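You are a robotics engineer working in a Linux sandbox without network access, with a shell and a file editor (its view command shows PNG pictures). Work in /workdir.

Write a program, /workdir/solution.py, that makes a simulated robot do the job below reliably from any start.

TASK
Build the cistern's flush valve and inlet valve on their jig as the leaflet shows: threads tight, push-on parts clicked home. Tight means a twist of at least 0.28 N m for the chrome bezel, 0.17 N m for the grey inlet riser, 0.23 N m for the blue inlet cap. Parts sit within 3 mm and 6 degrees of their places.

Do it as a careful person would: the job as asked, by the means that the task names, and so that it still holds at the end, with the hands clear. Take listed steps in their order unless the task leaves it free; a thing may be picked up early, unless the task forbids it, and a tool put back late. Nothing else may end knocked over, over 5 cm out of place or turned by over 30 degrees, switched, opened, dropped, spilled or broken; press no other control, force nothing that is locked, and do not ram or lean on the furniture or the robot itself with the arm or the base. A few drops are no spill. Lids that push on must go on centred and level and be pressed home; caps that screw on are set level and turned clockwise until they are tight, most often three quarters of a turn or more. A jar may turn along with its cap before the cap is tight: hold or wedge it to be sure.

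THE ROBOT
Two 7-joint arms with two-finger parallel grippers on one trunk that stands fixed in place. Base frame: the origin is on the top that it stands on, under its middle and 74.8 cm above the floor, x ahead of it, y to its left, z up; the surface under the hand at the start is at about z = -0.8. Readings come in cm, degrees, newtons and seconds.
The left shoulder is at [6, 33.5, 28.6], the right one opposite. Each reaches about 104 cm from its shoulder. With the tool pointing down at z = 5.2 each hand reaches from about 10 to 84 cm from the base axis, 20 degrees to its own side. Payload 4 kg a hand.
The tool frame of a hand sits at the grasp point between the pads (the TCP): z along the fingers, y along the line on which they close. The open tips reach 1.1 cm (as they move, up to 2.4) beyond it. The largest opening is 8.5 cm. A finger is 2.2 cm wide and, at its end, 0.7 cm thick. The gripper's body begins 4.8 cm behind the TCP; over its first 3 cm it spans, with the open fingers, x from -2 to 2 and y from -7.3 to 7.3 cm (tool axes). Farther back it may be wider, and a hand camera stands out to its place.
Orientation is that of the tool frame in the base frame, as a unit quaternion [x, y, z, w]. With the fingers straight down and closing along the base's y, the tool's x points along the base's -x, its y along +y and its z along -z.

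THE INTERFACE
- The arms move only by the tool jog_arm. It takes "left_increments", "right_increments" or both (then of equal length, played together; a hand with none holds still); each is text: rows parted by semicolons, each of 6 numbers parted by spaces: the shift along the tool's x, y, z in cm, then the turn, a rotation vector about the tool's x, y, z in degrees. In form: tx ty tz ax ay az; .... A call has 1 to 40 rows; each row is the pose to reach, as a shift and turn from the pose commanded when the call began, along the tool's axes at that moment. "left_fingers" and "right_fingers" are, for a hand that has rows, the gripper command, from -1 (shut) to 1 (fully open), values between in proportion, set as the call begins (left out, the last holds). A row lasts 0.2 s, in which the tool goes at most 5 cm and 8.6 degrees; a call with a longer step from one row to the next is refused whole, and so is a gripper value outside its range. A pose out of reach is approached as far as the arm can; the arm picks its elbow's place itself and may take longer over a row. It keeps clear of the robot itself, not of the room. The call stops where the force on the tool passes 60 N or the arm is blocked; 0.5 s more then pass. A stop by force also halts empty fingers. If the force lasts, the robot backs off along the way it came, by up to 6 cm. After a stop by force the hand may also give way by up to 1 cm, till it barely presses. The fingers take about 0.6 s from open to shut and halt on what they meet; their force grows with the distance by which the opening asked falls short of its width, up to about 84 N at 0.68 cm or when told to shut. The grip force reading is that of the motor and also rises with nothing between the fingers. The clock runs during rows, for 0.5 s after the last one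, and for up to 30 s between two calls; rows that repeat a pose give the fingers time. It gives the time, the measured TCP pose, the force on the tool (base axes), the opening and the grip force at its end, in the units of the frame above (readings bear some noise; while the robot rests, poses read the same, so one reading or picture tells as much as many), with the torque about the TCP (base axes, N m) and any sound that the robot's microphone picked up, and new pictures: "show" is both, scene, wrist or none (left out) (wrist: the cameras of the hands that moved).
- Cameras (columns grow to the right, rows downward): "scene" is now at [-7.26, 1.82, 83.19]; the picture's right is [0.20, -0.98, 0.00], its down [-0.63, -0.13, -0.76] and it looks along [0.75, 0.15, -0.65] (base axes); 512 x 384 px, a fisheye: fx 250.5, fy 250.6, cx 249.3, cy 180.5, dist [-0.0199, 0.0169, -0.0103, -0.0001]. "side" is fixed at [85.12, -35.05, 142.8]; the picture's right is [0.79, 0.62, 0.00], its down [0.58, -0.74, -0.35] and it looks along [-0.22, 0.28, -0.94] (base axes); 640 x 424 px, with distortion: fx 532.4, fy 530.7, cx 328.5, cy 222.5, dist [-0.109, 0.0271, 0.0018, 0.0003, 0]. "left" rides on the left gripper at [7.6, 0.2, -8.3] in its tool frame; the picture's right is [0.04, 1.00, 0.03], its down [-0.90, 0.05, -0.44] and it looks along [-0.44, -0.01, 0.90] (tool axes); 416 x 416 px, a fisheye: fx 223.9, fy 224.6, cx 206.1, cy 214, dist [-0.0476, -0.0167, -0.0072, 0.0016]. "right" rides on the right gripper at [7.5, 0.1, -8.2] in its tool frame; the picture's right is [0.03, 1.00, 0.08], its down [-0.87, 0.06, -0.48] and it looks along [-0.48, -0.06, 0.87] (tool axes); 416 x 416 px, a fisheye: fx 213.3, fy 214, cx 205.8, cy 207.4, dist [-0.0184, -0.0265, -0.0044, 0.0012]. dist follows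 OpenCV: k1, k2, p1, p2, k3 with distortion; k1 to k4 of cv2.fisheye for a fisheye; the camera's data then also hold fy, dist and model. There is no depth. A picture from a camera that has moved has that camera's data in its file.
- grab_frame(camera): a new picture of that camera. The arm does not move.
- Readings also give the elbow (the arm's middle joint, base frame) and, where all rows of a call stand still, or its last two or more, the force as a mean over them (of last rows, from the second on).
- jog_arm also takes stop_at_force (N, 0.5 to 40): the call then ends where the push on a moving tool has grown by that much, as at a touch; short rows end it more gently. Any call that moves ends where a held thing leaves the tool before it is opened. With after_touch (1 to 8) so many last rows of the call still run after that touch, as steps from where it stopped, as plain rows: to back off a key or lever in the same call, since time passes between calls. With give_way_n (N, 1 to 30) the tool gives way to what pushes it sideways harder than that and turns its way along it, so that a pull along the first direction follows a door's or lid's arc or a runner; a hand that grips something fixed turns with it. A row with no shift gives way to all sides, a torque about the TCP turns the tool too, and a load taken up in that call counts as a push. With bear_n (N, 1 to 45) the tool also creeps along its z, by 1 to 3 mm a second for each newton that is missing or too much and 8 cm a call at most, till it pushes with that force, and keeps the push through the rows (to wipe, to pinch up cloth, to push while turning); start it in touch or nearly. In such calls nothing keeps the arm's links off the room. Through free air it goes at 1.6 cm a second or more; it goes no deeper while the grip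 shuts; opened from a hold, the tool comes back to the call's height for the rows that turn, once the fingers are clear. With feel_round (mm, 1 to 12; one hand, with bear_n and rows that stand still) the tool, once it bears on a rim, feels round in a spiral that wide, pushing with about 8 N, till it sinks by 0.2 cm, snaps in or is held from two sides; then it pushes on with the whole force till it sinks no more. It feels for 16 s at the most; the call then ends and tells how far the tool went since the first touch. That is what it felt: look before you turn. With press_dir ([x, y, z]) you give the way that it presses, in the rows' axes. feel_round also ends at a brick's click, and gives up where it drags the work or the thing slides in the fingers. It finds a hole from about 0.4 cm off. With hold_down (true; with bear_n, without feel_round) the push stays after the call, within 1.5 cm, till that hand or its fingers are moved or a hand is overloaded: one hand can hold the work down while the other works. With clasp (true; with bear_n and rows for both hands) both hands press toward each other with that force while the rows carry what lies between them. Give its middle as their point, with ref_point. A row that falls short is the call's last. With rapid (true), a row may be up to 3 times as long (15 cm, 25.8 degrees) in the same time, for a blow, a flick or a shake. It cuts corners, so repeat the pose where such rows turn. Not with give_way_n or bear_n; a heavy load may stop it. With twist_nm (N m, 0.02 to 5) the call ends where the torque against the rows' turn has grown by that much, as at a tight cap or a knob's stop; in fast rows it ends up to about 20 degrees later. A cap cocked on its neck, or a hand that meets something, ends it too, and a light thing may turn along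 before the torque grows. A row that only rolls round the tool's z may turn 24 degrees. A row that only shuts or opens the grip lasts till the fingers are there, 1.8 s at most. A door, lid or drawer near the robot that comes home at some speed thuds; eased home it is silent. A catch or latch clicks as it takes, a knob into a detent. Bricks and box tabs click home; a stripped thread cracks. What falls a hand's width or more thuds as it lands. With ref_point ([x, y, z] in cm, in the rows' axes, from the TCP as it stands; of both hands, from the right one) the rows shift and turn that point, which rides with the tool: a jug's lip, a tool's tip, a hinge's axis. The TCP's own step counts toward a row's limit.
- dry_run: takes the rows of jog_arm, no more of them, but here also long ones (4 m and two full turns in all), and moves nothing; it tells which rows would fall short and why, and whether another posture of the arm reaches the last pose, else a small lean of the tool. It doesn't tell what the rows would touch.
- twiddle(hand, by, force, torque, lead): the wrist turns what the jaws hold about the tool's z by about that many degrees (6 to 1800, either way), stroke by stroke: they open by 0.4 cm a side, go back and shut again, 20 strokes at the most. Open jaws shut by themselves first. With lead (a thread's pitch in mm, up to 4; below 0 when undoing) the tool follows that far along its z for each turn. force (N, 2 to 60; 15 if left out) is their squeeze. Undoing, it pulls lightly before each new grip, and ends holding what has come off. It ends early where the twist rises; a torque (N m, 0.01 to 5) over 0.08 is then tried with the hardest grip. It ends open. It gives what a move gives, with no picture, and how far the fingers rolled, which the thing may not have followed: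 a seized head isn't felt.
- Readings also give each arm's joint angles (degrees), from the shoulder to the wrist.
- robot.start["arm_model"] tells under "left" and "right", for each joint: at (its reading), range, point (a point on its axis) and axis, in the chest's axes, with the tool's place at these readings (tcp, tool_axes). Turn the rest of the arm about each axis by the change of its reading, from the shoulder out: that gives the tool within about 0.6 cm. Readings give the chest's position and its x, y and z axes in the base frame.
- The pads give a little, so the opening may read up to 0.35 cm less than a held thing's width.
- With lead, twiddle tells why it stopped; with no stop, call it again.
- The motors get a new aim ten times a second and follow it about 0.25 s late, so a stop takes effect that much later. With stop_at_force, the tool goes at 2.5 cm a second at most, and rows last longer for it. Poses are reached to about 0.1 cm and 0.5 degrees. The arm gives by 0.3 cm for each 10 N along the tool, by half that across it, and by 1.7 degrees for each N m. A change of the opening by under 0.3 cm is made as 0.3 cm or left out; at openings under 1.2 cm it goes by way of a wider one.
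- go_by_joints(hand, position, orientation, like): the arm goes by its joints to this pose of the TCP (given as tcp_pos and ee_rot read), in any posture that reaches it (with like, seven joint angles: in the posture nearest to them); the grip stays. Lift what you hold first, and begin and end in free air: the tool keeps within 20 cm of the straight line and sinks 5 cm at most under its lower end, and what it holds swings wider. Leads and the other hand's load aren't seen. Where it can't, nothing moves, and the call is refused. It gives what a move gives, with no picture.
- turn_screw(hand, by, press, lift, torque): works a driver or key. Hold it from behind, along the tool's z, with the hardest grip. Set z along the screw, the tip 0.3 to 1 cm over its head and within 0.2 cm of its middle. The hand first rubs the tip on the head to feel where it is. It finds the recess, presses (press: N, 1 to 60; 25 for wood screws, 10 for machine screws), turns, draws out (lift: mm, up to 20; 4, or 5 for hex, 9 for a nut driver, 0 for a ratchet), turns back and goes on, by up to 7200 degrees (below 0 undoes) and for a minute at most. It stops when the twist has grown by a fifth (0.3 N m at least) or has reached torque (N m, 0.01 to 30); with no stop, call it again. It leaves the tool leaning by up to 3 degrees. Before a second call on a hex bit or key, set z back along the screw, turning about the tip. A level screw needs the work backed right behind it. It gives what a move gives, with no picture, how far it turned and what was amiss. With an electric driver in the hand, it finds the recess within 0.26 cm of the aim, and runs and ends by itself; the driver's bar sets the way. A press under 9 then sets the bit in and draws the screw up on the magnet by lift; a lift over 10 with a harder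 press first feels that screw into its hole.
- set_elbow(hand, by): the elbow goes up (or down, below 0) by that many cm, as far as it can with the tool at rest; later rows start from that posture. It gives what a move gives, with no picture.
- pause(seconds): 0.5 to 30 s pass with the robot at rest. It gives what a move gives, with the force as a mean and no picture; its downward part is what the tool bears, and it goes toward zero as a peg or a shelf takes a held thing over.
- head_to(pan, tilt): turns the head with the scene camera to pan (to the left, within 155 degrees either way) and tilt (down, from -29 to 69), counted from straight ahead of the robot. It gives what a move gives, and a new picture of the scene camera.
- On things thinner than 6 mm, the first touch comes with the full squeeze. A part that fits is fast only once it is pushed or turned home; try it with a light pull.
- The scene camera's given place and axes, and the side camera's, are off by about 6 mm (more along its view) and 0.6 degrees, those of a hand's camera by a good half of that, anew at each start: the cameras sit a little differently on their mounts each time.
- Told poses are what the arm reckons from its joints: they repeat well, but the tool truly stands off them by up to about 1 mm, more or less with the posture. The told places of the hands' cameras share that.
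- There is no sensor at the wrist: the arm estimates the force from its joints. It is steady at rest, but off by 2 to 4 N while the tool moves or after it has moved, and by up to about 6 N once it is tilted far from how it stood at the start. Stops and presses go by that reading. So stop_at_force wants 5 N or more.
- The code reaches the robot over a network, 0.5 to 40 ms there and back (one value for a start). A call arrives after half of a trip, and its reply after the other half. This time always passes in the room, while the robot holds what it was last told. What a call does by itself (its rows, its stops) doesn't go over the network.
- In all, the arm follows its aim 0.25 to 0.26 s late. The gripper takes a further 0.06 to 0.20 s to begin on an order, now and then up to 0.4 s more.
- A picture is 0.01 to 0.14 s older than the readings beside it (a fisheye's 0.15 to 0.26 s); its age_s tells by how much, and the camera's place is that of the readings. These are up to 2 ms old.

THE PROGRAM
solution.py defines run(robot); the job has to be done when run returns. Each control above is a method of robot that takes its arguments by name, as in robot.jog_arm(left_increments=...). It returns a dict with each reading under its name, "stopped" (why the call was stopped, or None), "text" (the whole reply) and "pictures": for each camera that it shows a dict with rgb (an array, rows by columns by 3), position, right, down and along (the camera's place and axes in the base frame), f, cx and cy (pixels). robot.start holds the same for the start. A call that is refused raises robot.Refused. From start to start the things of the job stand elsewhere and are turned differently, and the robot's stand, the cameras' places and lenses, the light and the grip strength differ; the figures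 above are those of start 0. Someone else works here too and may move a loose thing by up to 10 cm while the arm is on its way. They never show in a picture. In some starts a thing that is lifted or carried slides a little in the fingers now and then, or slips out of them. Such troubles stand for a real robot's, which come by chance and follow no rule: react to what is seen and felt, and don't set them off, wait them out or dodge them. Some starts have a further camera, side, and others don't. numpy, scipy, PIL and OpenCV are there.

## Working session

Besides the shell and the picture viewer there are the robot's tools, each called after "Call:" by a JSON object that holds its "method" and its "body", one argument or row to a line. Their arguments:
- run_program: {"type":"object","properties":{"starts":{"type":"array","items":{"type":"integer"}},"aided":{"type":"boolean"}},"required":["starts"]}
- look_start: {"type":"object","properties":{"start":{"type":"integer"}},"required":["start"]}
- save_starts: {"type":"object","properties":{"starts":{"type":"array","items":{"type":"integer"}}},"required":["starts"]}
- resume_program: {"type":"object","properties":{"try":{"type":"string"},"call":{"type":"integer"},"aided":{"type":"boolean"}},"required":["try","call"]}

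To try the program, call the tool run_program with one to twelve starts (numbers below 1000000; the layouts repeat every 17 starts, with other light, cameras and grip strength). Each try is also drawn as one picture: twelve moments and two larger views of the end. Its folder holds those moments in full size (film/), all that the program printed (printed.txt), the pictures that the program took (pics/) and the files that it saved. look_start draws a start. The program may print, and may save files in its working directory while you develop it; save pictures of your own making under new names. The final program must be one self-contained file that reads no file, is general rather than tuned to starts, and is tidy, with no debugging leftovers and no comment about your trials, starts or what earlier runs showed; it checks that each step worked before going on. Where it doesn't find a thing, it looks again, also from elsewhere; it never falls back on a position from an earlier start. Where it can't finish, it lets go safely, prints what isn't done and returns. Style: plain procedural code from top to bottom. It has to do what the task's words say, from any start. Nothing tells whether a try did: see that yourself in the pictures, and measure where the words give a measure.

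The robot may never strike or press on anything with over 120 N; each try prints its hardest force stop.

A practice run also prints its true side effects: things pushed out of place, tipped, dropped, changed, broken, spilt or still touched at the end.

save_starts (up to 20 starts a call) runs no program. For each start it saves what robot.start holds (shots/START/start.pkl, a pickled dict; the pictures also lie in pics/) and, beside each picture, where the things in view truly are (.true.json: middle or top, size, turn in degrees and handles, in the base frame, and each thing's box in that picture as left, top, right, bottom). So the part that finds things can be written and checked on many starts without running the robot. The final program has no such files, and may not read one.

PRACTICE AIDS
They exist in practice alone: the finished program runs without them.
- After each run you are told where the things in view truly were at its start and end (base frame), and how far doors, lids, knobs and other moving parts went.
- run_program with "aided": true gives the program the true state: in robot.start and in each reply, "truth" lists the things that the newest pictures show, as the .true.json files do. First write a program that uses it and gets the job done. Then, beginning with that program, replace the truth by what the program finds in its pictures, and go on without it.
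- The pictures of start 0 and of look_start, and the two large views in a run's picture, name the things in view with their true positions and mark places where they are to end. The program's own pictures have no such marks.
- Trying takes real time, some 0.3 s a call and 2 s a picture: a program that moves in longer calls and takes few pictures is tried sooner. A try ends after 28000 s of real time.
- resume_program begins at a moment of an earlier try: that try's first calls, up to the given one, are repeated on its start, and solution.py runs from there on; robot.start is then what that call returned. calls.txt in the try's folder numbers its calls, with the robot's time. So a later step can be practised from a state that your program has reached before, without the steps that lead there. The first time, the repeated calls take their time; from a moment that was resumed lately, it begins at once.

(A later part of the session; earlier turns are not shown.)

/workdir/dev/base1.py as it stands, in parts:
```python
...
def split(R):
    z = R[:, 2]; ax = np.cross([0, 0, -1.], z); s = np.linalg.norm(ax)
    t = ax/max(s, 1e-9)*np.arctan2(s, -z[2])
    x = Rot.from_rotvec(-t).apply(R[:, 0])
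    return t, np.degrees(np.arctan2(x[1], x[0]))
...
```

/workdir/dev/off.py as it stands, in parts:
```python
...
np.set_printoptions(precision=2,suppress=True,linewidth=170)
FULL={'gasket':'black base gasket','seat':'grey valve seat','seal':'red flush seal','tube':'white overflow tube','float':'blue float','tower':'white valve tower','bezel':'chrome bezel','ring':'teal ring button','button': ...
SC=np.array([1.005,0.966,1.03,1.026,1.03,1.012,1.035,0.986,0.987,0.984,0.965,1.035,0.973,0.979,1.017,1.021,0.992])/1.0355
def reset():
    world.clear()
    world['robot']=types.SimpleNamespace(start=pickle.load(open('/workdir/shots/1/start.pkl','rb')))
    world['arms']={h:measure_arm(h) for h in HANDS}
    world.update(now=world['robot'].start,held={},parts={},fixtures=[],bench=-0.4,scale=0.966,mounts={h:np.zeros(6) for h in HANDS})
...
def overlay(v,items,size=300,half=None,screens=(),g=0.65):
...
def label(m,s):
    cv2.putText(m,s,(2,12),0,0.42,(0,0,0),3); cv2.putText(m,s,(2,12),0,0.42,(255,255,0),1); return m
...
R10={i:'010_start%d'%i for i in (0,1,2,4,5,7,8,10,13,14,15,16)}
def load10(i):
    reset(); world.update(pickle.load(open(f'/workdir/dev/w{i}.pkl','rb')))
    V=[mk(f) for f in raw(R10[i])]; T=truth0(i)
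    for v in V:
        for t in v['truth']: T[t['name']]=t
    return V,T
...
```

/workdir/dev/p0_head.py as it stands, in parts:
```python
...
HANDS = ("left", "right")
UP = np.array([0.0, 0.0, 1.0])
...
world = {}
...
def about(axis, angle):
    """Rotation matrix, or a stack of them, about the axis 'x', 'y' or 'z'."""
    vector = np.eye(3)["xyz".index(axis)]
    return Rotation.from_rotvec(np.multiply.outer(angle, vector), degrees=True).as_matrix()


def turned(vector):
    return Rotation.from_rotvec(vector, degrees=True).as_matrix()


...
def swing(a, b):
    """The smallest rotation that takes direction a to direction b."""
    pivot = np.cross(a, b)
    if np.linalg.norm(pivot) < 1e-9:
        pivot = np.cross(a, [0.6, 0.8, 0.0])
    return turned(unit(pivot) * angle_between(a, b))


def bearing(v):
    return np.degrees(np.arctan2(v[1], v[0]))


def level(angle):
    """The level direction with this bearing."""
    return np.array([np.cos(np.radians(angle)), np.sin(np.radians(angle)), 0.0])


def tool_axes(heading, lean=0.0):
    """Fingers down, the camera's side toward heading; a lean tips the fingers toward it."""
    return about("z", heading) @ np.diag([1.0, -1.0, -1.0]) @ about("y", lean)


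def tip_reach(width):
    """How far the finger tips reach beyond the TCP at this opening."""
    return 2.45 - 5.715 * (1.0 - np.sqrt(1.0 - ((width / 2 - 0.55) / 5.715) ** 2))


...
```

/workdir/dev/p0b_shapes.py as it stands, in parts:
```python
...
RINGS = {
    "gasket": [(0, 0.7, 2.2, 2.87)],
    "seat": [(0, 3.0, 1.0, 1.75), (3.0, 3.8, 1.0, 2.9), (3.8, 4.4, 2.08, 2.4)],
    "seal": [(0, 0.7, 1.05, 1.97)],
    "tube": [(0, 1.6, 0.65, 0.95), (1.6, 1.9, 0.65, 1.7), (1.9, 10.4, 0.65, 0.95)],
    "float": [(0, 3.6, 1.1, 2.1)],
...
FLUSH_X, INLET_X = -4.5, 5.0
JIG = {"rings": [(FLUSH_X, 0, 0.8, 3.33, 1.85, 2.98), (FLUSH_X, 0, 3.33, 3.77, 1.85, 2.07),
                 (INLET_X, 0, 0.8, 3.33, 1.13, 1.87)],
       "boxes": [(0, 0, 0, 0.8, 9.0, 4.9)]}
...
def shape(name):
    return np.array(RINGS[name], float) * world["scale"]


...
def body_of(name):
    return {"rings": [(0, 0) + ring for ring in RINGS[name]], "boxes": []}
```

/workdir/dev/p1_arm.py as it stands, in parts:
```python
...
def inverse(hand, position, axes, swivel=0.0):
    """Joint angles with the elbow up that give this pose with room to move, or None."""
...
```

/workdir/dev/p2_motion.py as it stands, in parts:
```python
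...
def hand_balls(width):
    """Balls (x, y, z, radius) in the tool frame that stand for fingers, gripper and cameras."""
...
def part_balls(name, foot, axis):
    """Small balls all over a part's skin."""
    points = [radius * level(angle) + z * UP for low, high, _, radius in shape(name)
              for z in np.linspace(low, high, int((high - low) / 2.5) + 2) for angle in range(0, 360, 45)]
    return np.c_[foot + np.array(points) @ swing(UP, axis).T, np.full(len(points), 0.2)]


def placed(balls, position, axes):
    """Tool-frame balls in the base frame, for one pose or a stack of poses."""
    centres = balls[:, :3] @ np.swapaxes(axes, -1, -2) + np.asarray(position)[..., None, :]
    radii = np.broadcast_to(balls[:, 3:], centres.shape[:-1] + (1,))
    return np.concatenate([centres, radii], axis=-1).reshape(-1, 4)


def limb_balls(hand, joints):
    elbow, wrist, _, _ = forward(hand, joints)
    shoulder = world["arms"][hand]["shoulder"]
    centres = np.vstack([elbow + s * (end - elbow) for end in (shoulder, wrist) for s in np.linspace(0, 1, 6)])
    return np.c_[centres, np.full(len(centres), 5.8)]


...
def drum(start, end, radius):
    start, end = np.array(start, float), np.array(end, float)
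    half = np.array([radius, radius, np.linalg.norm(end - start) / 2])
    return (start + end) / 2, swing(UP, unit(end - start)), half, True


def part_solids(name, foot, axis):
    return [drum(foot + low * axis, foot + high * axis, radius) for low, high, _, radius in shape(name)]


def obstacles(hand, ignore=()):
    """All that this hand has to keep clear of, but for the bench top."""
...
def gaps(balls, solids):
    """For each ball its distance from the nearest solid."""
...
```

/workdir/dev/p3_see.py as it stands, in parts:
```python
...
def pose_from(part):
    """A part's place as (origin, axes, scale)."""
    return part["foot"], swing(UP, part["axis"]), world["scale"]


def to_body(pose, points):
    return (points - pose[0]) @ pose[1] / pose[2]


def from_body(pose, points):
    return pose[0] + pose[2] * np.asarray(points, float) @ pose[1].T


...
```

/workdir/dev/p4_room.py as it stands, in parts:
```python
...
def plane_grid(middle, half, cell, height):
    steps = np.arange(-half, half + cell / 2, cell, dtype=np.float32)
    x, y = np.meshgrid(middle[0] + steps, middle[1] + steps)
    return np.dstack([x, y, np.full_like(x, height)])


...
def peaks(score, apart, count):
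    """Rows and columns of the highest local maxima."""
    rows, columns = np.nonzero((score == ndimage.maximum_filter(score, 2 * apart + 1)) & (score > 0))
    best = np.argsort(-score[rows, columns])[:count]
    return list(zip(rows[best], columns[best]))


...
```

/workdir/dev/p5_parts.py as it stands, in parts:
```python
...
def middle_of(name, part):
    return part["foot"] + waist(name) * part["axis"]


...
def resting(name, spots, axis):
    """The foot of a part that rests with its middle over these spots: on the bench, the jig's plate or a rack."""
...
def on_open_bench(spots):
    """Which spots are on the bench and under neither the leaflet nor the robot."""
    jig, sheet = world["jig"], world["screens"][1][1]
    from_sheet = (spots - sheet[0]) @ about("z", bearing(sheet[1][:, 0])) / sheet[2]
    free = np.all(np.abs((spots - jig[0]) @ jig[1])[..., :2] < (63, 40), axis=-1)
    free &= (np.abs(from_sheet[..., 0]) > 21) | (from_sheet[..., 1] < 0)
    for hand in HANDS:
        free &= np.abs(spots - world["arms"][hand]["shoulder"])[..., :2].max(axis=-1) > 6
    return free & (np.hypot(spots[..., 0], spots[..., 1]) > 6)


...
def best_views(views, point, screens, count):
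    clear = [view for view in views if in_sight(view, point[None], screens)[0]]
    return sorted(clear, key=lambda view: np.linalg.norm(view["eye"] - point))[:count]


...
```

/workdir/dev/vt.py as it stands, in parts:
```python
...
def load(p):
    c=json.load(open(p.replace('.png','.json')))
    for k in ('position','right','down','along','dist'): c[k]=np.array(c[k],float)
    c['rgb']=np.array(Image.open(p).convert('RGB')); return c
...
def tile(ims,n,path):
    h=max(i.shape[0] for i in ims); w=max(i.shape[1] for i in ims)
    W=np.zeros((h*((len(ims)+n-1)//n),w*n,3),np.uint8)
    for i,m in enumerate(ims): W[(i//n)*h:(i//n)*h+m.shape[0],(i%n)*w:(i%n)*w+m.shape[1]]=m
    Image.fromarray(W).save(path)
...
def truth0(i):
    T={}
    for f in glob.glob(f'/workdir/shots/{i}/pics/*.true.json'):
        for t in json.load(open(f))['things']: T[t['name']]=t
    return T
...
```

View /tmp/t.png

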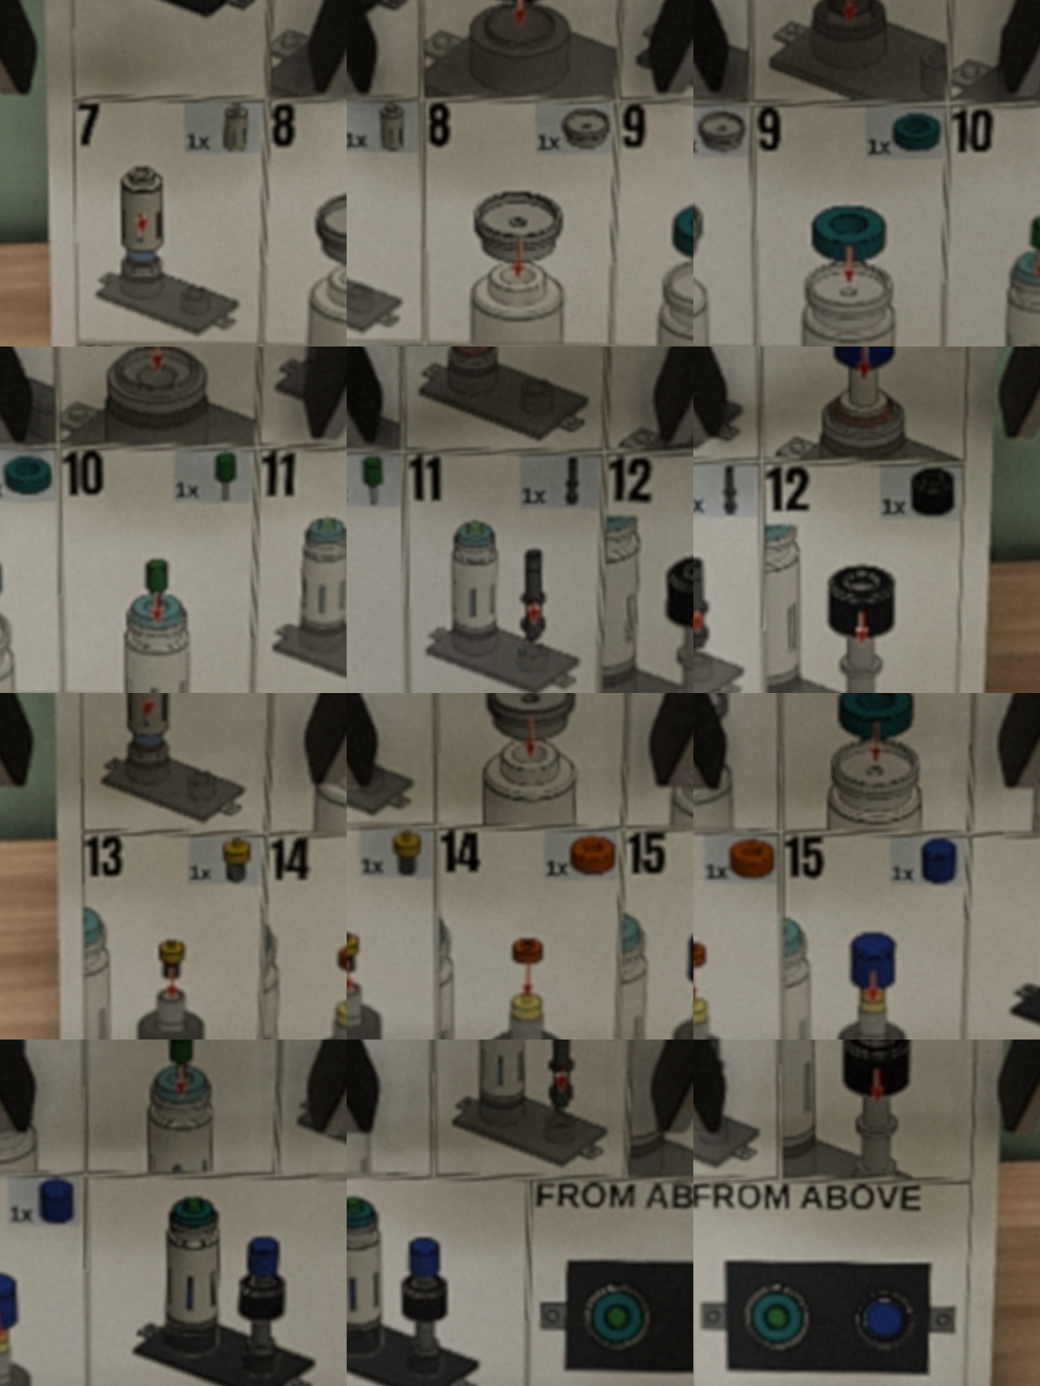

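```bash
cd /workdir/dev && cat > p6_plan.py <<'EOF'
# ---------------------------------------------------------------- planning grips

# The leaflet's steps in their order: each part's boss, and the height of its foot once it is home.
HOMES = {
    "gasket": (FLUSH_X, 3.33), "seat": (FLUSH_X, 1.3), "seal": (FLUSH_X, 5.1), "tube": (FLUSH_X, 4.2),
    "float": (FLUSH_X, 6.1), "tower": (FLUSH_X, 5.1), "bezel": (FLUSH_X, 15.7), "ring": (FLUSH_X, 17.3),
    "button": (FLUSH_X, 14.8), "riser": (INLET_X, 2.13), "cup": (INLET_X, 8.23), "filter": (INLET_X, 13.53),
    "diaphragm": (INLET_X, 16.23), "cap": (INLET_X, 14.33),
}

# The radius at which a part is gripped, the height of the finger tips in a grip along its axis, the height of
# the pads' middle in any other grip, and by how much the opening asked falls short of its width.
GRIPS = {
    "gasket": (2.87, 0.17, 0.55, 0.3), "seat": (2.9, 3.05, 3.4, 1), "seal": (1.97, 0.25, 0.55, 0.3),
    "tube": (0.95, 6.0, 5.8, 1), "float": (2.1, 2.3, 2.0, 1), "tower": (2.9, 6.8, 6.8, 1),
    "bezel": (2.7, 0.6, 1.75, 1), "ring": (2.25, 0.7, 1.0, 1), "button": (1.0, 4.1, 3.75, 1),
    "riser": (1.0, 10.5, 9.0, 1), "cup": (2.6, 1.5, 2.2, 1), "filter": (1.0, 1.9, 2.25, 1),
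    "diaphragm": (1.0, 0.17, 0.65, 0.3), "cap": (1.7, 1.0, 1.8, 1),
}

# The least gap that the hand keeps from other things.
ROOM = 0.25


def home_of(name):
    boss, height = HOMES[name]
    return {"foot": from_body(world["jig"], [boss, 0, height]), "axis": UP}


def loose_parts():
    return [name for name in world["parts"] if name not in world["mounted"]]


def girth(name):
    return 2 * GRIPS[name][0] * world["scale"]


def heights_of(name, part):
    """The heights of the part's lowest and highest points."""
    rings, axis = shape(name), part["axis"]
    centres, spread = part["foot"][2] + rings[:, :2] * axis[2], rings[:, 3:] * np.hypot(axis[0], axis[1])
    return (centres - spread).min(), (centres + spread).max()


def in_tool(name, part, position, axes):
    return {"name": name, "foot": (part["foot"] - position) @ axes, "axis": part["axis"] @ axes}


def grip_position(name, part, axes):
    """Where the TCP grips the part with the tool in these axes, the pads' corners just clear of the ground."""
    tips, middle = np.array(GRIPS[name][1:3]) * world["scale"]
    reach = tip_reach(girth(name))
    if part["axis"] @ axes[:, 2] < -0.999:
        return part["foot"] + (tips + reach) * part["axis"]
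    touch = part["foot"] + middle * part["axis"]
    room, sine, cosine = touch[2] - heights_of(name, part)[0] - 0.17, axes[2, 0], -axes[2, 2]
    across = min(1.1, room / (2 * abs(sine) + 1e-6))
    depth = min(1.3, (room - across * abs(sine)) / cosine)
    return touch + (depth - reach) * axes[:, 2] + np.sign(sine) * (1.1 - across) * axes[:, 0]


def stroke(hand, position, axes, rise, width, solids):
    """A straight way down to a pose, with the fingers as far round a thing of this width as there is room.

    Its score grows with the room and falls with lean and awkward joints. None if it cannot be gone.
    """
    low = inverse(hand, position, axes)
    high = None if low is None else inverse(hand, position + rise * UP, axes)
    if high is None or np.abs(high - low).max() > 20 + 3 * rise:
        return None
    limbs = limb_balls(hand, [low, high])
    limb_gap = min(gaps(limbs, solids).min(), (limbs[:, 2] - limbs[:, 3]).min() - world["bench"]) - 1.0
    if limb_gap < ROOM:
        return None
    solids = [solid for solid in solids if np.linalg.norm(solid[0] - position) < 32 + np.linalg.norm(solid[2])]
    spots, best = position + np.outer(np.linspace(0, rise, int(rise) + 2), UP), None
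    for side in (0.9, 0.4):
        balls = placed(np.vstack([hand_balls(width), hand_balls(width + 2 * side)]), spots, axes)
        body = balls[balls[:, 3] > 1]
        gap = min(gaps(balls, solids).min(), limb_gap, (body[:, 2] - body[:, 3]).min() - world["bench"])
        score = min(gap, 1.0) + 0.1 * min(gap, 4.0) + 0.6 * side + 3 * axes[2, 2] - (low[6] / 220) ** 4
        score -= 0.5 * np.exp(-(low[5] / 20) ** 2) + 0.5 * np.exp(-(high[3] / 35) ** 2)
        if gap >= ROOM and (best is None or score > best["score"]):
            best = {"hand": hand, "position": position, "axes": axes, "rise": rise, "width": width + 2 * side,
                    "score": score}
        if gap > 0.7:
            break
    return best


def ways_to_hold(load, tilt):
    """Tool axes all round the vertical that hold the load with its axis so far from upright."""
    now = tool_axes(0) @ load["axis"]
    wanted = level(bearing(now)) * np.sin(np.radians(tilt)) + UP * np.cos(np.radians(tilt))
    return about("z", np.arange(0, 360, 15)) @ swing(now, wanted) @ tool_axes(0)


def entry_height(name):
    """How far above its home the part's foot is level with the top of all that is built on its boss before it."""
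    boss, home = HOMES[name]
    earlier = list(HOMES)[:list(HOMES).index(name)]
    tops = [HOMES[n][1] + RINGS[n][-1][1] for n in earlier if HOMES[n][0] == boss]
    return (max(tops + [ring[3] for ring in JIG["rings"] if ring[0] == boss]) - home) * world["scale"]


def plan_mounting(hand, load):
    """The best stroke that takes the load down to its home, or None."""
    name = load["name"]
    foot = home_of(name)["foot"]
    solids = [solid for solid in obstacles(hand, [name]) if np.linalg.norm((solid[0] - foot)[:2]) > 1]
    strokes = [stroke(hand, foot - axes @ load["foot"], axes, entry_height(name) + 2.0, girth(name), solids)
               for axes in ways_to_hold(load, 0)]
    return max(filter(None, strokes), key=score_of, default=None)


def free_spots(name):
    """The roomiest spots of the bench that both hands reach from above."""
    grid = plane_grid((35, 0), 30, 1.0, world["bench"] + 1.0)
    balls = np.c_[grid.reshape(-1, 3), np.zeros(grid.size // 3)]
    bosses = [from_body(world["jig"], [x, 0, 0]) for x in (FLUSH_X, INLET_X)]
    solids = obstacles("left", [name]) + [drum(boss, boss + UP, 7.0) for boss in bosses]
    room = np.min([gaps(balls + [0, 0, up, 0], solids) for up in (0, 2.5)], axis=0).reshape(grid.shape[:2])
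    room = np.minimum(room, (np.array([63, 40]) - np.abs((grid - world["jig"][0]) @ world["jig"][1])[..., :2]).min(axis=2) - 5)
    out = np.array([np.linalg.norm((grid - arm["shoulder"])[..., :2], axis=2) for arm in world["arms"].values()])
    score = (np.minimum(room, 9) + 0.1 * room - out.max(axis=0) / 30) * (out.min(axis=0) > 26) * (out.max(axis=0) < 66)
    return [grid[peak].astype(float) for peak in peaks(score * (room > 4), 3, 5)]


def plan_setting_down(hand, load, tilt, spots):
    """The best stroke that sets the load down at this tilt on the first spot that allows it, or None."""
    name = load["name"]
    solids = obstacles(hand, [name])
    for spot in spots:
        strokes = [stroke(hand, resting(name, spot, axes @ load["axis"]) - axes @ load["foot"], axes, 7.0, girth(name), solids)
                   for axes in ways_to_hold(load, tilt) if axes[2, 2] < -0.25]
        if any(strokes):
            return max(filter(None, strokes), key=score_of)
    return None


def grips(name, leans, rolls=(0,)):
    """The strokes with these leans that grip a loose part, the best first."""
    part, found = world["parts"][name], []
    standing = abs(part["axis"][2]) > 0.9
    headings = range(0, 360, 10) if standing else bearing(part["axis"]) + np.array([0, 180])
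    low, high = heights_of(name, part)
    for hand in HANDS:
        solids = obstacles(hand, [name])
        for heading, lean, roll in itertools.product(headings, leans, [0] if standing else rolls):
            axes = turned(roll * part["axis"]) @ tool_axes(heading, lean)
            position = grip_position(name, part, axes)
            grip = stroke(hand, position, axes, 3.0 + min(high - low, 4.5), girth(name), solids)
            if grip:
                found.append(dict(grip, load=in_tool(name, part, position, axes), score=grip["score"] - abs(roll) / 20))
    return sorted(found, key=score_of, reverse=True)


def plan_direct(name):
    """The best grip from straight above with which the part can go on to its home, or None."""
    if world["parts"][name]["axis"][2] < 0.9:
        return None
    found, plans = grips(name, [0]), []
    for hand in HANDS:
        grip = next((grip for grip in found if grip["hand"] == hand), None)
        mounting = grip and plan_mounting(hand, grip["load"])
        if mounting:
            plans.append(dict(grip, score=grip["score"] + mounting["score"]))
    return max(plans, key=score_of, default=None)


def plan_transfer(name):
    """A grip with which the part can be stood on a free spot, or failing that laid there. Or None."""
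    spots = free_spots(name)
    found = grips(name, (0, 15, 25, 35, 45, 55, 65, -15, -25, -35, -45), (0, -20, 20) if girth(name) > 3 else (0,))
    for tilt in [0] + [LYING[name]] * 1 if name in LYING else [0]:
        plans, tried = [], set()
        for grip in found:
            kind = (grip["hand"],) + tuple(np.round(grip["load"]["axis"], 2))
            if kind not in tried and len(plans) < 4:
                tried.add(kind)
                down = plan_setting_down(grip["hand"], grip["load"], tilt, spots)
                if down:
                    plans.append(dict(grip, tilt=tilt, score=grip["score"] + down["score"]))
        if plans:
            return max(plans, key=score_of)
    return None


def parts_on(name):
    """The loose parts that stand on this one or hang over it."""
    solids = part_solids(name, world["parts"][name]["foot"], world["parts"][name]["axis"])
    drops = -np.outer(np.arange(0, 6, 0.3), UP)
    return [n for n in loose_parts() if n != name and gaps(placed(
        part_balls(n, world["parts"][n]["foot"], world["parts"][n]["axis"]), drops, np.eye(3)), solids).min() < -0.3]


def gets_hemmed_in(name):
    """Whether what is built before this part's turn will keep the hands from it."""
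    present = world["parts"]
    earlier = list(HOMES)[:list(HOMES).index(name)]
    if not any(np.linalg.norm((present[name]["foot"] - home_of(n)["foot"])[:2]) < 14 for n in earlier):
        return False
    world["parts"] = {**present, **{n: home_of(n) for n in earlier}}
    hemmed_in = not grips(name, [0])
    world["parts"] = present
    return hemmed_in


EOF
sed -i 's/    for tilt in \[0\] + \[LYING\[name\]\] \* 1 if name in LYING else \[0\]:/    for tilt in (0, LYING[name]) if name in LYING else (0,):/' p6_plan.py
cat > t_plan.py <<'EOF'
exec(open('/workdir/dev/off.py').read())
PARK=[0.0, -12.0, 0.0, 70.0, 0.0, 95.0, 0.0]
for i in list(R10)[int(sys.argv[1])::2]:
    reset(); world.update(pickle.load(open('/workdir/dev/wp%d.pkl'%i,'rb'))); world['mounted']=[]
    world['now']=dict(world['now']); world['now']['left_joint angles']=world['now']['right_joint angles']=PARK
    t=time.time(); o=['hem:%s'%[n for n in HOMES if gets_hemmed_in(n)]]
    for n in HOMES:
        on=parts_on(n); g=plan_direct(n); s=n[:3]+(str(on) if on else '')
        if g: s+=' %s%.1f'%(g['hand'][0],g['score']+6)
        else:
            g=plan_transfer(n)
            s+=' T(%s l%d t%d %.1f)'%(g['hand'][0],np.degrees(np.arcsin(g['axes'][2,0])),g['tilt'],g['score']+6) if g else ' ***NONE'
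        o.append(s); world['parts'][n]=home_of(n); world['mounted'].append(n)
    print(i,' | '.join(o),'%.0fs'%(time.time()-t),flush=True)
EOF
export OMP_NUM_THREADS=1 OPENBLAS_NUM_THREADS=1 && (python3 t_plan.py 0 > /tmp/a0.txt 2>&1 & python3 t_plan.py 1 > /tmp/a1.txt 2>&1; wait; cat /tmp/a0.txt /tmp/a1.txt)
```

```text
0 hem:[] | gas l3.6 | sea l3.8 | sea l3.7 | tub l3.9 | flo l3.8 | tow T(r l23 t0 4.4) | bez T(l l45 t0 5.0) | rin r3.7 | but ***NONE | ris T(r l65 t0 7.2) | cup l3.4 | fil l3.6 | dia T(r l55 t0 5.8) | cap T(r l55 t0 5.7) 6s
2 hem:[] | gas l3.6 | sea r3.8 | sea l3.6 | tub l3.9 | flo T(r l-25 t0 3.9) | tow T(l l54 t0 5.6) | bez T(l l55 t0 5.9) | rin r3.8 | but r3.4 | ris r3.9 | cup r3.6 | fil r3.7 | dia l3.7 | cap r3.8 6s
5 hem:[] | gas l3.5 | sea T(r l65 t0 6.4) | sea r3.7 | tub r3.7 | flo T(r l55 t0 5.9) | tow T(l l-34 t0 5.6) | bez r3.8 | rin r3.8 | but r3.7 | ris l3.9 | cup r3.6 | fil r3.8 | dia T(l l55 t0 5.4) | cap r3.8 6s
8 hem:[] | gas r3.6 | sea r3.8 | sea l3.7 | tub l3.6 | flo r3.6 | tow T(l l-45 t0 5.4) | bez l2.7 | rin T(l l54 t0 5.9) | but l3.6 | ris T(r l65 t0 7.3) | cup l3.5 | fil T(l l54 t0 5.9) | dia T(l l55 t0 5.9) | cap l3.3 7s
13 hem:['tower'] | gas l3.6 | sea l3.7 | sea r3.7 | tub r3.9 | flo T(l l55 t0 4.8) | tow T(l l45 t0 4.9) | bez T(r l55 t0 5.9) | rin l3.6 | but l3.8 | ris l3.9 | cup r3.5 | fil T(l l-14 t0 4.8) | dia l3.7 | cap l3.6 5s
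15 hem:['filter'] | gas['button'] l3.4 | sea r3.8 | sea r3.7 | tub r3.8 | flo l3.9 | tow T(r l58 t90 5.3) | bez l3.5 | rin r3.7 | but l3.8 | ris l3.9 | cup r3.4 | fil ***NONE | dia r3.7 | cap T(l l45 t0 4.8) 9s
1 hem:[] | gas l3.5 | sea l3.7 | sea T(r l55 t0 5.3) | tub r3.9 | flo r3.8 | tow T(l l-14 t0 4.8) | bez l3.7 | rin l3.8 | but r3.9 | ris r3.8 | cup l3.7 | fil l3.7 | dia l3.7 | cap l3.8 5s
4 hem:[] | gas l3.4 | sea r3.7 | sea r3.7 | tub r3.9 | flo l3.7 | tow T(l l-14 t0 5.0) | bez T(r l55 t0 5.7) | rin r3.8 | but r3.8 | ris l3.9 | cup l3.6 | fil l3.6 | dia l3.6 | cap l3.7 6s
7 hem:[] | gas l3.6 | sea r3.7 | sea l3.5 | tub l3.9 | flo r3.6 | tow T(r l35 t0 5.2) | bez l3.7 | rin T(l l55 t0 5.7) | but l3.8 | ris T(r l65 t0 7.2) | cup l3.5 | fil T(l l-25 t0 3.7) | dia T(r l55 t0 5.9) | cap T(l l55 t0 5.7) 7s
10 hem:[] | gas l3.6 | sea r3.8 | sea r3.6 | tub T(l l65 t0 7.2) | flo ***NONE | tow T(l l45 t0 5.4) | bez T(r l-45 t0 5.1) | rin r3.7 | but T(l l65 t0 6.9) | ris l3.8 | cup r3.6 | fil l3.4 | dia r3.6 | cap l3.6 7s
14 hem:[] | gas l3.6 | sea l3.6 | sea r3.7 | tub l3.9 | flo T(l l55 t0 5.7) | tow T(r l-35 t0 5.4) | bez r3.6 | rin r3.7 | but r3.7 | ris T(r l65 t0 7.3) | cup l3.3 | fil r3.9 | dia r3.6 | cap r3.8 8s
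16 hem:[] | gas T(l l-45 t0 4.8) | sea l3.8 | sea l3.7 | tub r3.8 | flo l3.9 | tow T(l l-35 t0 5.2) | bez r3.7 | rin r3.8 | but r3.0 | ris r3.9 | cup r3.6 | fil l3.7 | dia l3.6 | cap l3.5 6s
```

```bash
cd /workdir/dev && sed -i 's/+ 0.6 \* side + 3 \* axes\[2, 2\]/+ 0.6 * side - 3 * axes[2, 2]/' p6_plan.py && sed -i "s/g\['score'\]+6/g['score']-6/g" t_plan.py
export OMP_NUM_THREADS=1 OPENBLAS_NUM_THREADS=1 && (python3 t_plan.py 0 > /tmp/a0.txt 2>&1 & python3 t_plan.py 1 > /tmp/a1.txt 2>&1; wait; cat /tmp/a0.txt /tmp/a1.txt | sed -E 's/\| [a-z]{3} [lr]3\.[0-9] //g')
cat > t_map.py <<'EOF'
exec(open('/workdir/dev/off.py').read())
ims=[]
for a in sys.argv[1:]:
    i,n=a.split(':'); i=int(i)
    V,T=load10(i); world.update(pickle.load(open('/workdir/dev/wp%d.pkl'%i,'rb'))); f=world['parts'][n]
    print(a,f['foot'],f['axis'],'jig frame',to_body(world['jig'],f['foot']),'jig',world['jig'][0],bearing(world['jig'][1][:,0]),'sheet',to_body(world['jig'],world['screens'][1][1][0]))
    U=best_views(V,middle_of(n,f),world['screens'],2)
    ims+=[label(overlay(v,[(body_of(n),pose_from(f))],size=330,half=110,g=.8),a) for v in U]
tile(ims,4,'/tmp/t.png')
EOF
python3 t_map.py 0:button 10:float 15:tower 13:tower
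```

```text
0 hem:[] | tow T(r l23 t0 0.0) | bez T(l l45 t0 1.5) | but ***NONE | ris T(l l14 t0 3.5) | dia T(r l-14 t0 3.2) | cap T(l l14 t0 3.2) 6s
2 hem:[] | flo T(r l-14 t0 3.1) | tow T(l l-35 t0 1.6) | bez T(r l24 t0 2.6) 6s
5 hem:[] | sea T(r l14 t0 3.2) | flo T(r l24 t0 2.8) | tow T(l l-24 t0 1.7) | dia T(l l-14 t0 3.1) 6s
8 hem:[] | tow T(l l-25 t0 1.8) | bez l2.7 | rin T(l l14 t0 3.2) | ris T(l l14 t0 3.3) | fil T(l l24 t0 2.9) | dia T(r l14 t0 2.9) 7s
13 hem:['tower'] | flo T(l l-14 t0 3.2) | tow T(l l34 t0 1.4) | bez T(r l14 t0 3.2) | fil T(l l-24 t0 1.7) 5s
15 hem:['filter'] | gas['button'] l3.4 | tow T(r l-32 t90 1.1) | fil ***NONE | cap T(l l-14 t0 3.4) 9s
1 hem:[] | sea T(r l-14 t0 3.4) | tow T(l l-14 t0 -0.2) 5s
4 hem:[] | tow T(l l-23 t0 0.1) | bez T(r l25 t0 2.7) 6s
7 hem:[] | tow T(r l-35 t0 1.6) | rin T(l l14 t0 3.3) | ris T(l l14 t0 3.6) | fil T(l l14 t0 3.1) | dia T(r l-25 t0 2.7) | cap T(l l25 t0 2.8) 7s
10 hem:[] | tub T(r l14 t0 3.4) | flo ***NONE | tow T(l l45 t0 1.9) | bez T(l l-14 t0 3.2) | but T(l l-14 t0 3.5) 6s
14 hem:[] | flo T(l l-14 t0 3.3) | tow T(r l-35 t0 1.8) | ris T(r l14 t0 3.4) 8s
16 hem:[] | gas T(l l-25 t0 3.0) | tow T(l l-35 t0 1.6) 6s
0:button [65.83 13.61  0.13] [-0.94 -0.33  0.  ] jig frame [8.76 7.39 1.  ] jig [57.84  5.87 -0.84] 3.889819221544203 sheet [ 4.81 18.09  0.5 ]
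10:float [95.56 -5.45 -0.28] [0. 0. 1.] jig frame [-52.76   1.93  -0.  ] jig [46.35 -3.45 -0.28] 179.75603259537743 sheet [-0.02 19.11  0.57]
15:tower [83.97  0.76  2.35] [0.26 0.97 0.  ] jig frame [-41.27  -6.53   2.89] jig [43.04 -4.68 -0.51] 178.58595455410003 sheet [-0.85 17.67  0.43]
13:tower [ 49.45 -22.99   2.39] [-0.94  0.33  0.  ] jig frame [-9.4  10.54  2.9 ] jig [ 42.39 -11.63  -0.35] 170.17197930233976 sheet [-4.51 20.29  0.51]
```

View /tmp/t.png

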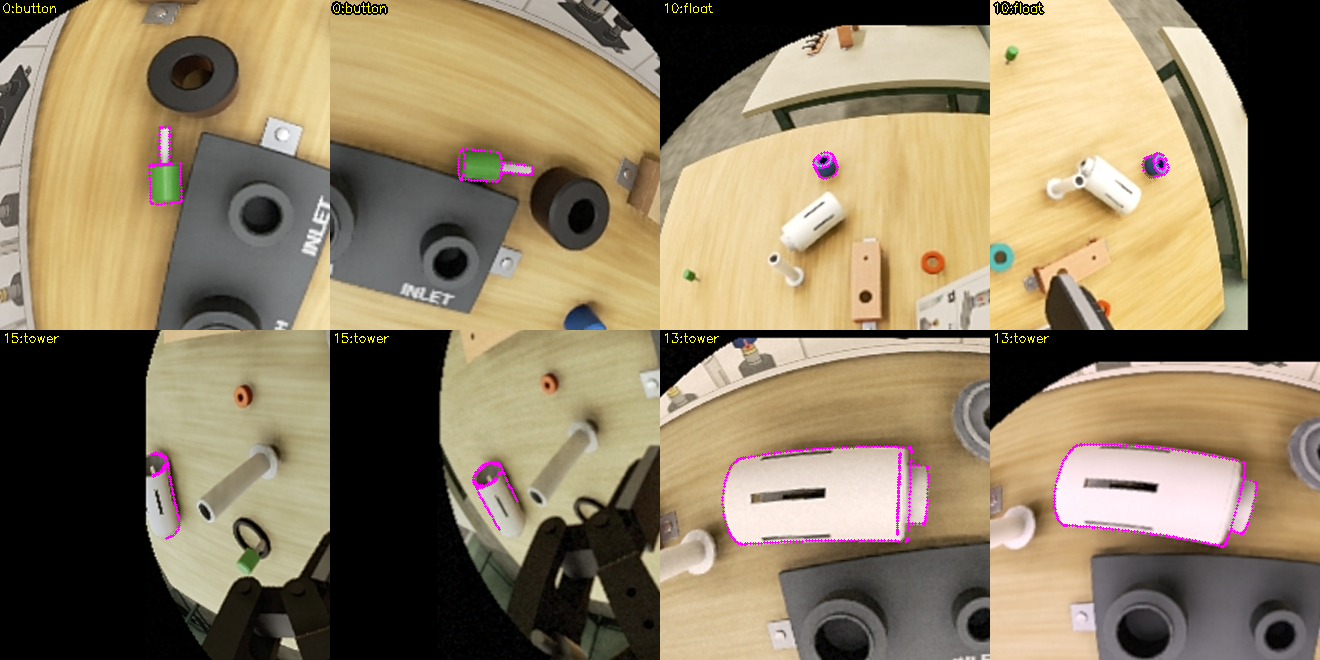

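Call:
{"method": "save_starts", "body": {
  "starts": [68,85,102,119,136,40,57,74,47,64,81,49,66,83,36,53,37,54,45,43]
}}

```text
start 68: the simulator could not run this start; take another
start 85: the simulator could not run this start; take another
shots/102: start.pkl, pics/000_scene.true.json, pics/000_right.true.json, pics/000_left.true.json, pics/000_side.true.json
shots/119: start.pkl, pics/000_scene.true.json, pics/000_right.true.json, pics/000_left.true.json, pics/000_side.true.json
shots/136: start.pkl, pics/000_scene.true.json, pics/000_right.true.json, pics/000_left.true.json, pics/000_side.true.json
shots/40: start.pkl, pics/000_scene.true.json, pics/000_right.true.json, pics/000_left.true.json, pics/000_side.true.json
shots/57: start.pkl, pics/000_scene.true.json, pics/000_right.true.json, pics/000_left.true.json, pics/000_side.true.json
shots/74: start.pkl, pics/000_scene.true.json, pics/000_right.true.json, pics/000_left.true.json, pics/000_side.true.json
shots/47: start.pkl, pics/000_scene.true.json, pics/000_right.true.json, pics/000_left.true.json, pics/000_side.true.json
start 64: the simulator could not run this start; take another
shots/81: start.pkl, pics/000_scene.true.json, pics/000_right.true.json, pics/000_left.true.json, pics/000_side.true.json
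shots/49: start.pkl, pics/000_scene.true.json, pics/000_right.true.json, pics/000_left.true.json, pics/000_side.true.json
shots/66: start.pkl, pics/000_scene.true.json, pics/000_right.true.json, pics/000_left.true.json, pics/000_side.true.json
shots/83: start.pkl, pics/000_scene.true.json, pics/000_right.true.json, pics/000_left.true.json, pics/000_side.true.json
shots/36: start.pkl, pics/000_scene.true.json, pics/000_right.true.json, pics/000_left.true.json, pics/000_side.true.json
shots/53: start.pkl, pics/000_scene.true.json, pics/000_right.true.json, pics/000_left.true.json, pics/000_side.true.json
shots/37: start.pkl, pics/000_scene.true.json, pics/000_right.true.json, pics/000_left.true.json, pics/000_side.true.json
shots/54: start.pkl, pics/000_scene.true.json, pics/000_right.true.json, pics/000_left.true.json, pics/000_side.true.json
shots/45: start.pkl, pics/000_scene.true.json, pics/000_right.true.json, pics/000_left.true.json, pics/000_side.true.json
shots/43: start.pkl, pics/000_scene.true.json, pics/000_right.true.json, pics/000_left.true.json, pics/000_side.true.json
```

```bash
cd /workdir/dev && cat > /tmp/q.py <<'EOF'
exec(open('/workdir/dev/off.py').read())
S=sorted([int(os.path.basename(d)) for d in glob.glob('/workdir/shots/*')],key=lambda s:(s%17,s))
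for s in S:
    T=truth0(s); o=[]
    J=[t for n,t in T.items() if 'jig' in n]
    for n in FULL:
        t=T.get(FULL[n])
        if t and n!='tower' and ((t.get('tilt') or 0)>2 or (n=='button' and s%17 in(0,6,15))):
            q=(np.array(t['centre'])-J[0]['centre'])@about('z',J[0]['yaw']) if J else None
            o.append('%s %s y%s t%s'%(n,np.round(q,1),t.get('yaw'),t.get('tilt')))
    if o: print(s%17,s,o)
EOF
python3 /tmp/q.py
```

```text
Traceback (most recent call last):
  File "/tmp/q.py", line 10, in <module>
    o.append('%s %s y%s t%s'%(n,np.round(q,1),t.get('yaw'),t.get('tilt')))
                                ~~~~~~~~^^^^^
TypeError: unsupported operand type(s) for *: 'NoneType' and 'float'
```

```bash
cd /workdir/dev && sed -i "s/q=(np.array.*/q=np.array(t['centre'])/" /tmp/q.py && python3 /tmp/q.py
```

```text
0 0 ['button [63.5 12.8  0.1] y-71.0 t90']
0 17 ['button [61.1 12.4  1.6] y150.0 t180']
0 34 ['button [60.2 12.9  1.6] y159.0 t180']
0 51 ['button [65.  13.2  0.1] y52.0 t90']
0 102 ['button [62.1 12.6  0.1] y96.0 t90']
0 119 ['button [64.  14.7  0.1] y127.0 t90']
0 136 ['button [64.7 13.   0.1] y57.0 t90']
0 170000 ['button [65.6 12.1  0.1] y51.0 t90']
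6 6 ['button [34.2 21.   0.7] y-81.0 t90']
6 23 ['button [33.9 21.1  0.7] y-80.0 t90']
6 40 ['button [33.5 20.   0.7] y94.0 t90']
6 57 ['button [34.2 21.2  0.7] y-78.0 t90']
6 74 ['button [33.9 20.9  0.7] y-79.0 t90']
13 13 ['filter [15.8 -8.8  0.5] y157.0 t79']
13 30 ['filter [15.4 -8.6  0.5] y161.0 t79']
13 47 ['filter [16.  -8.7  0.5] y155.0 t79']
13 81 ['filter [16.3 -8.5  0.5] y59.0 t79']
15 15 ['button [65.5  8.9  2.7] y129.0 t1']
15 32 ['button [65.5  8.9  2.7] y129.0 t1']
15 49 ['button [65.5  8.9  2.7] y129.0 t1']
15 66 ['button [65.5  8.9  2.7] y129.0 t1']
15 83 ['button [65.5  8.9  2.7] y129.0 t1']
```

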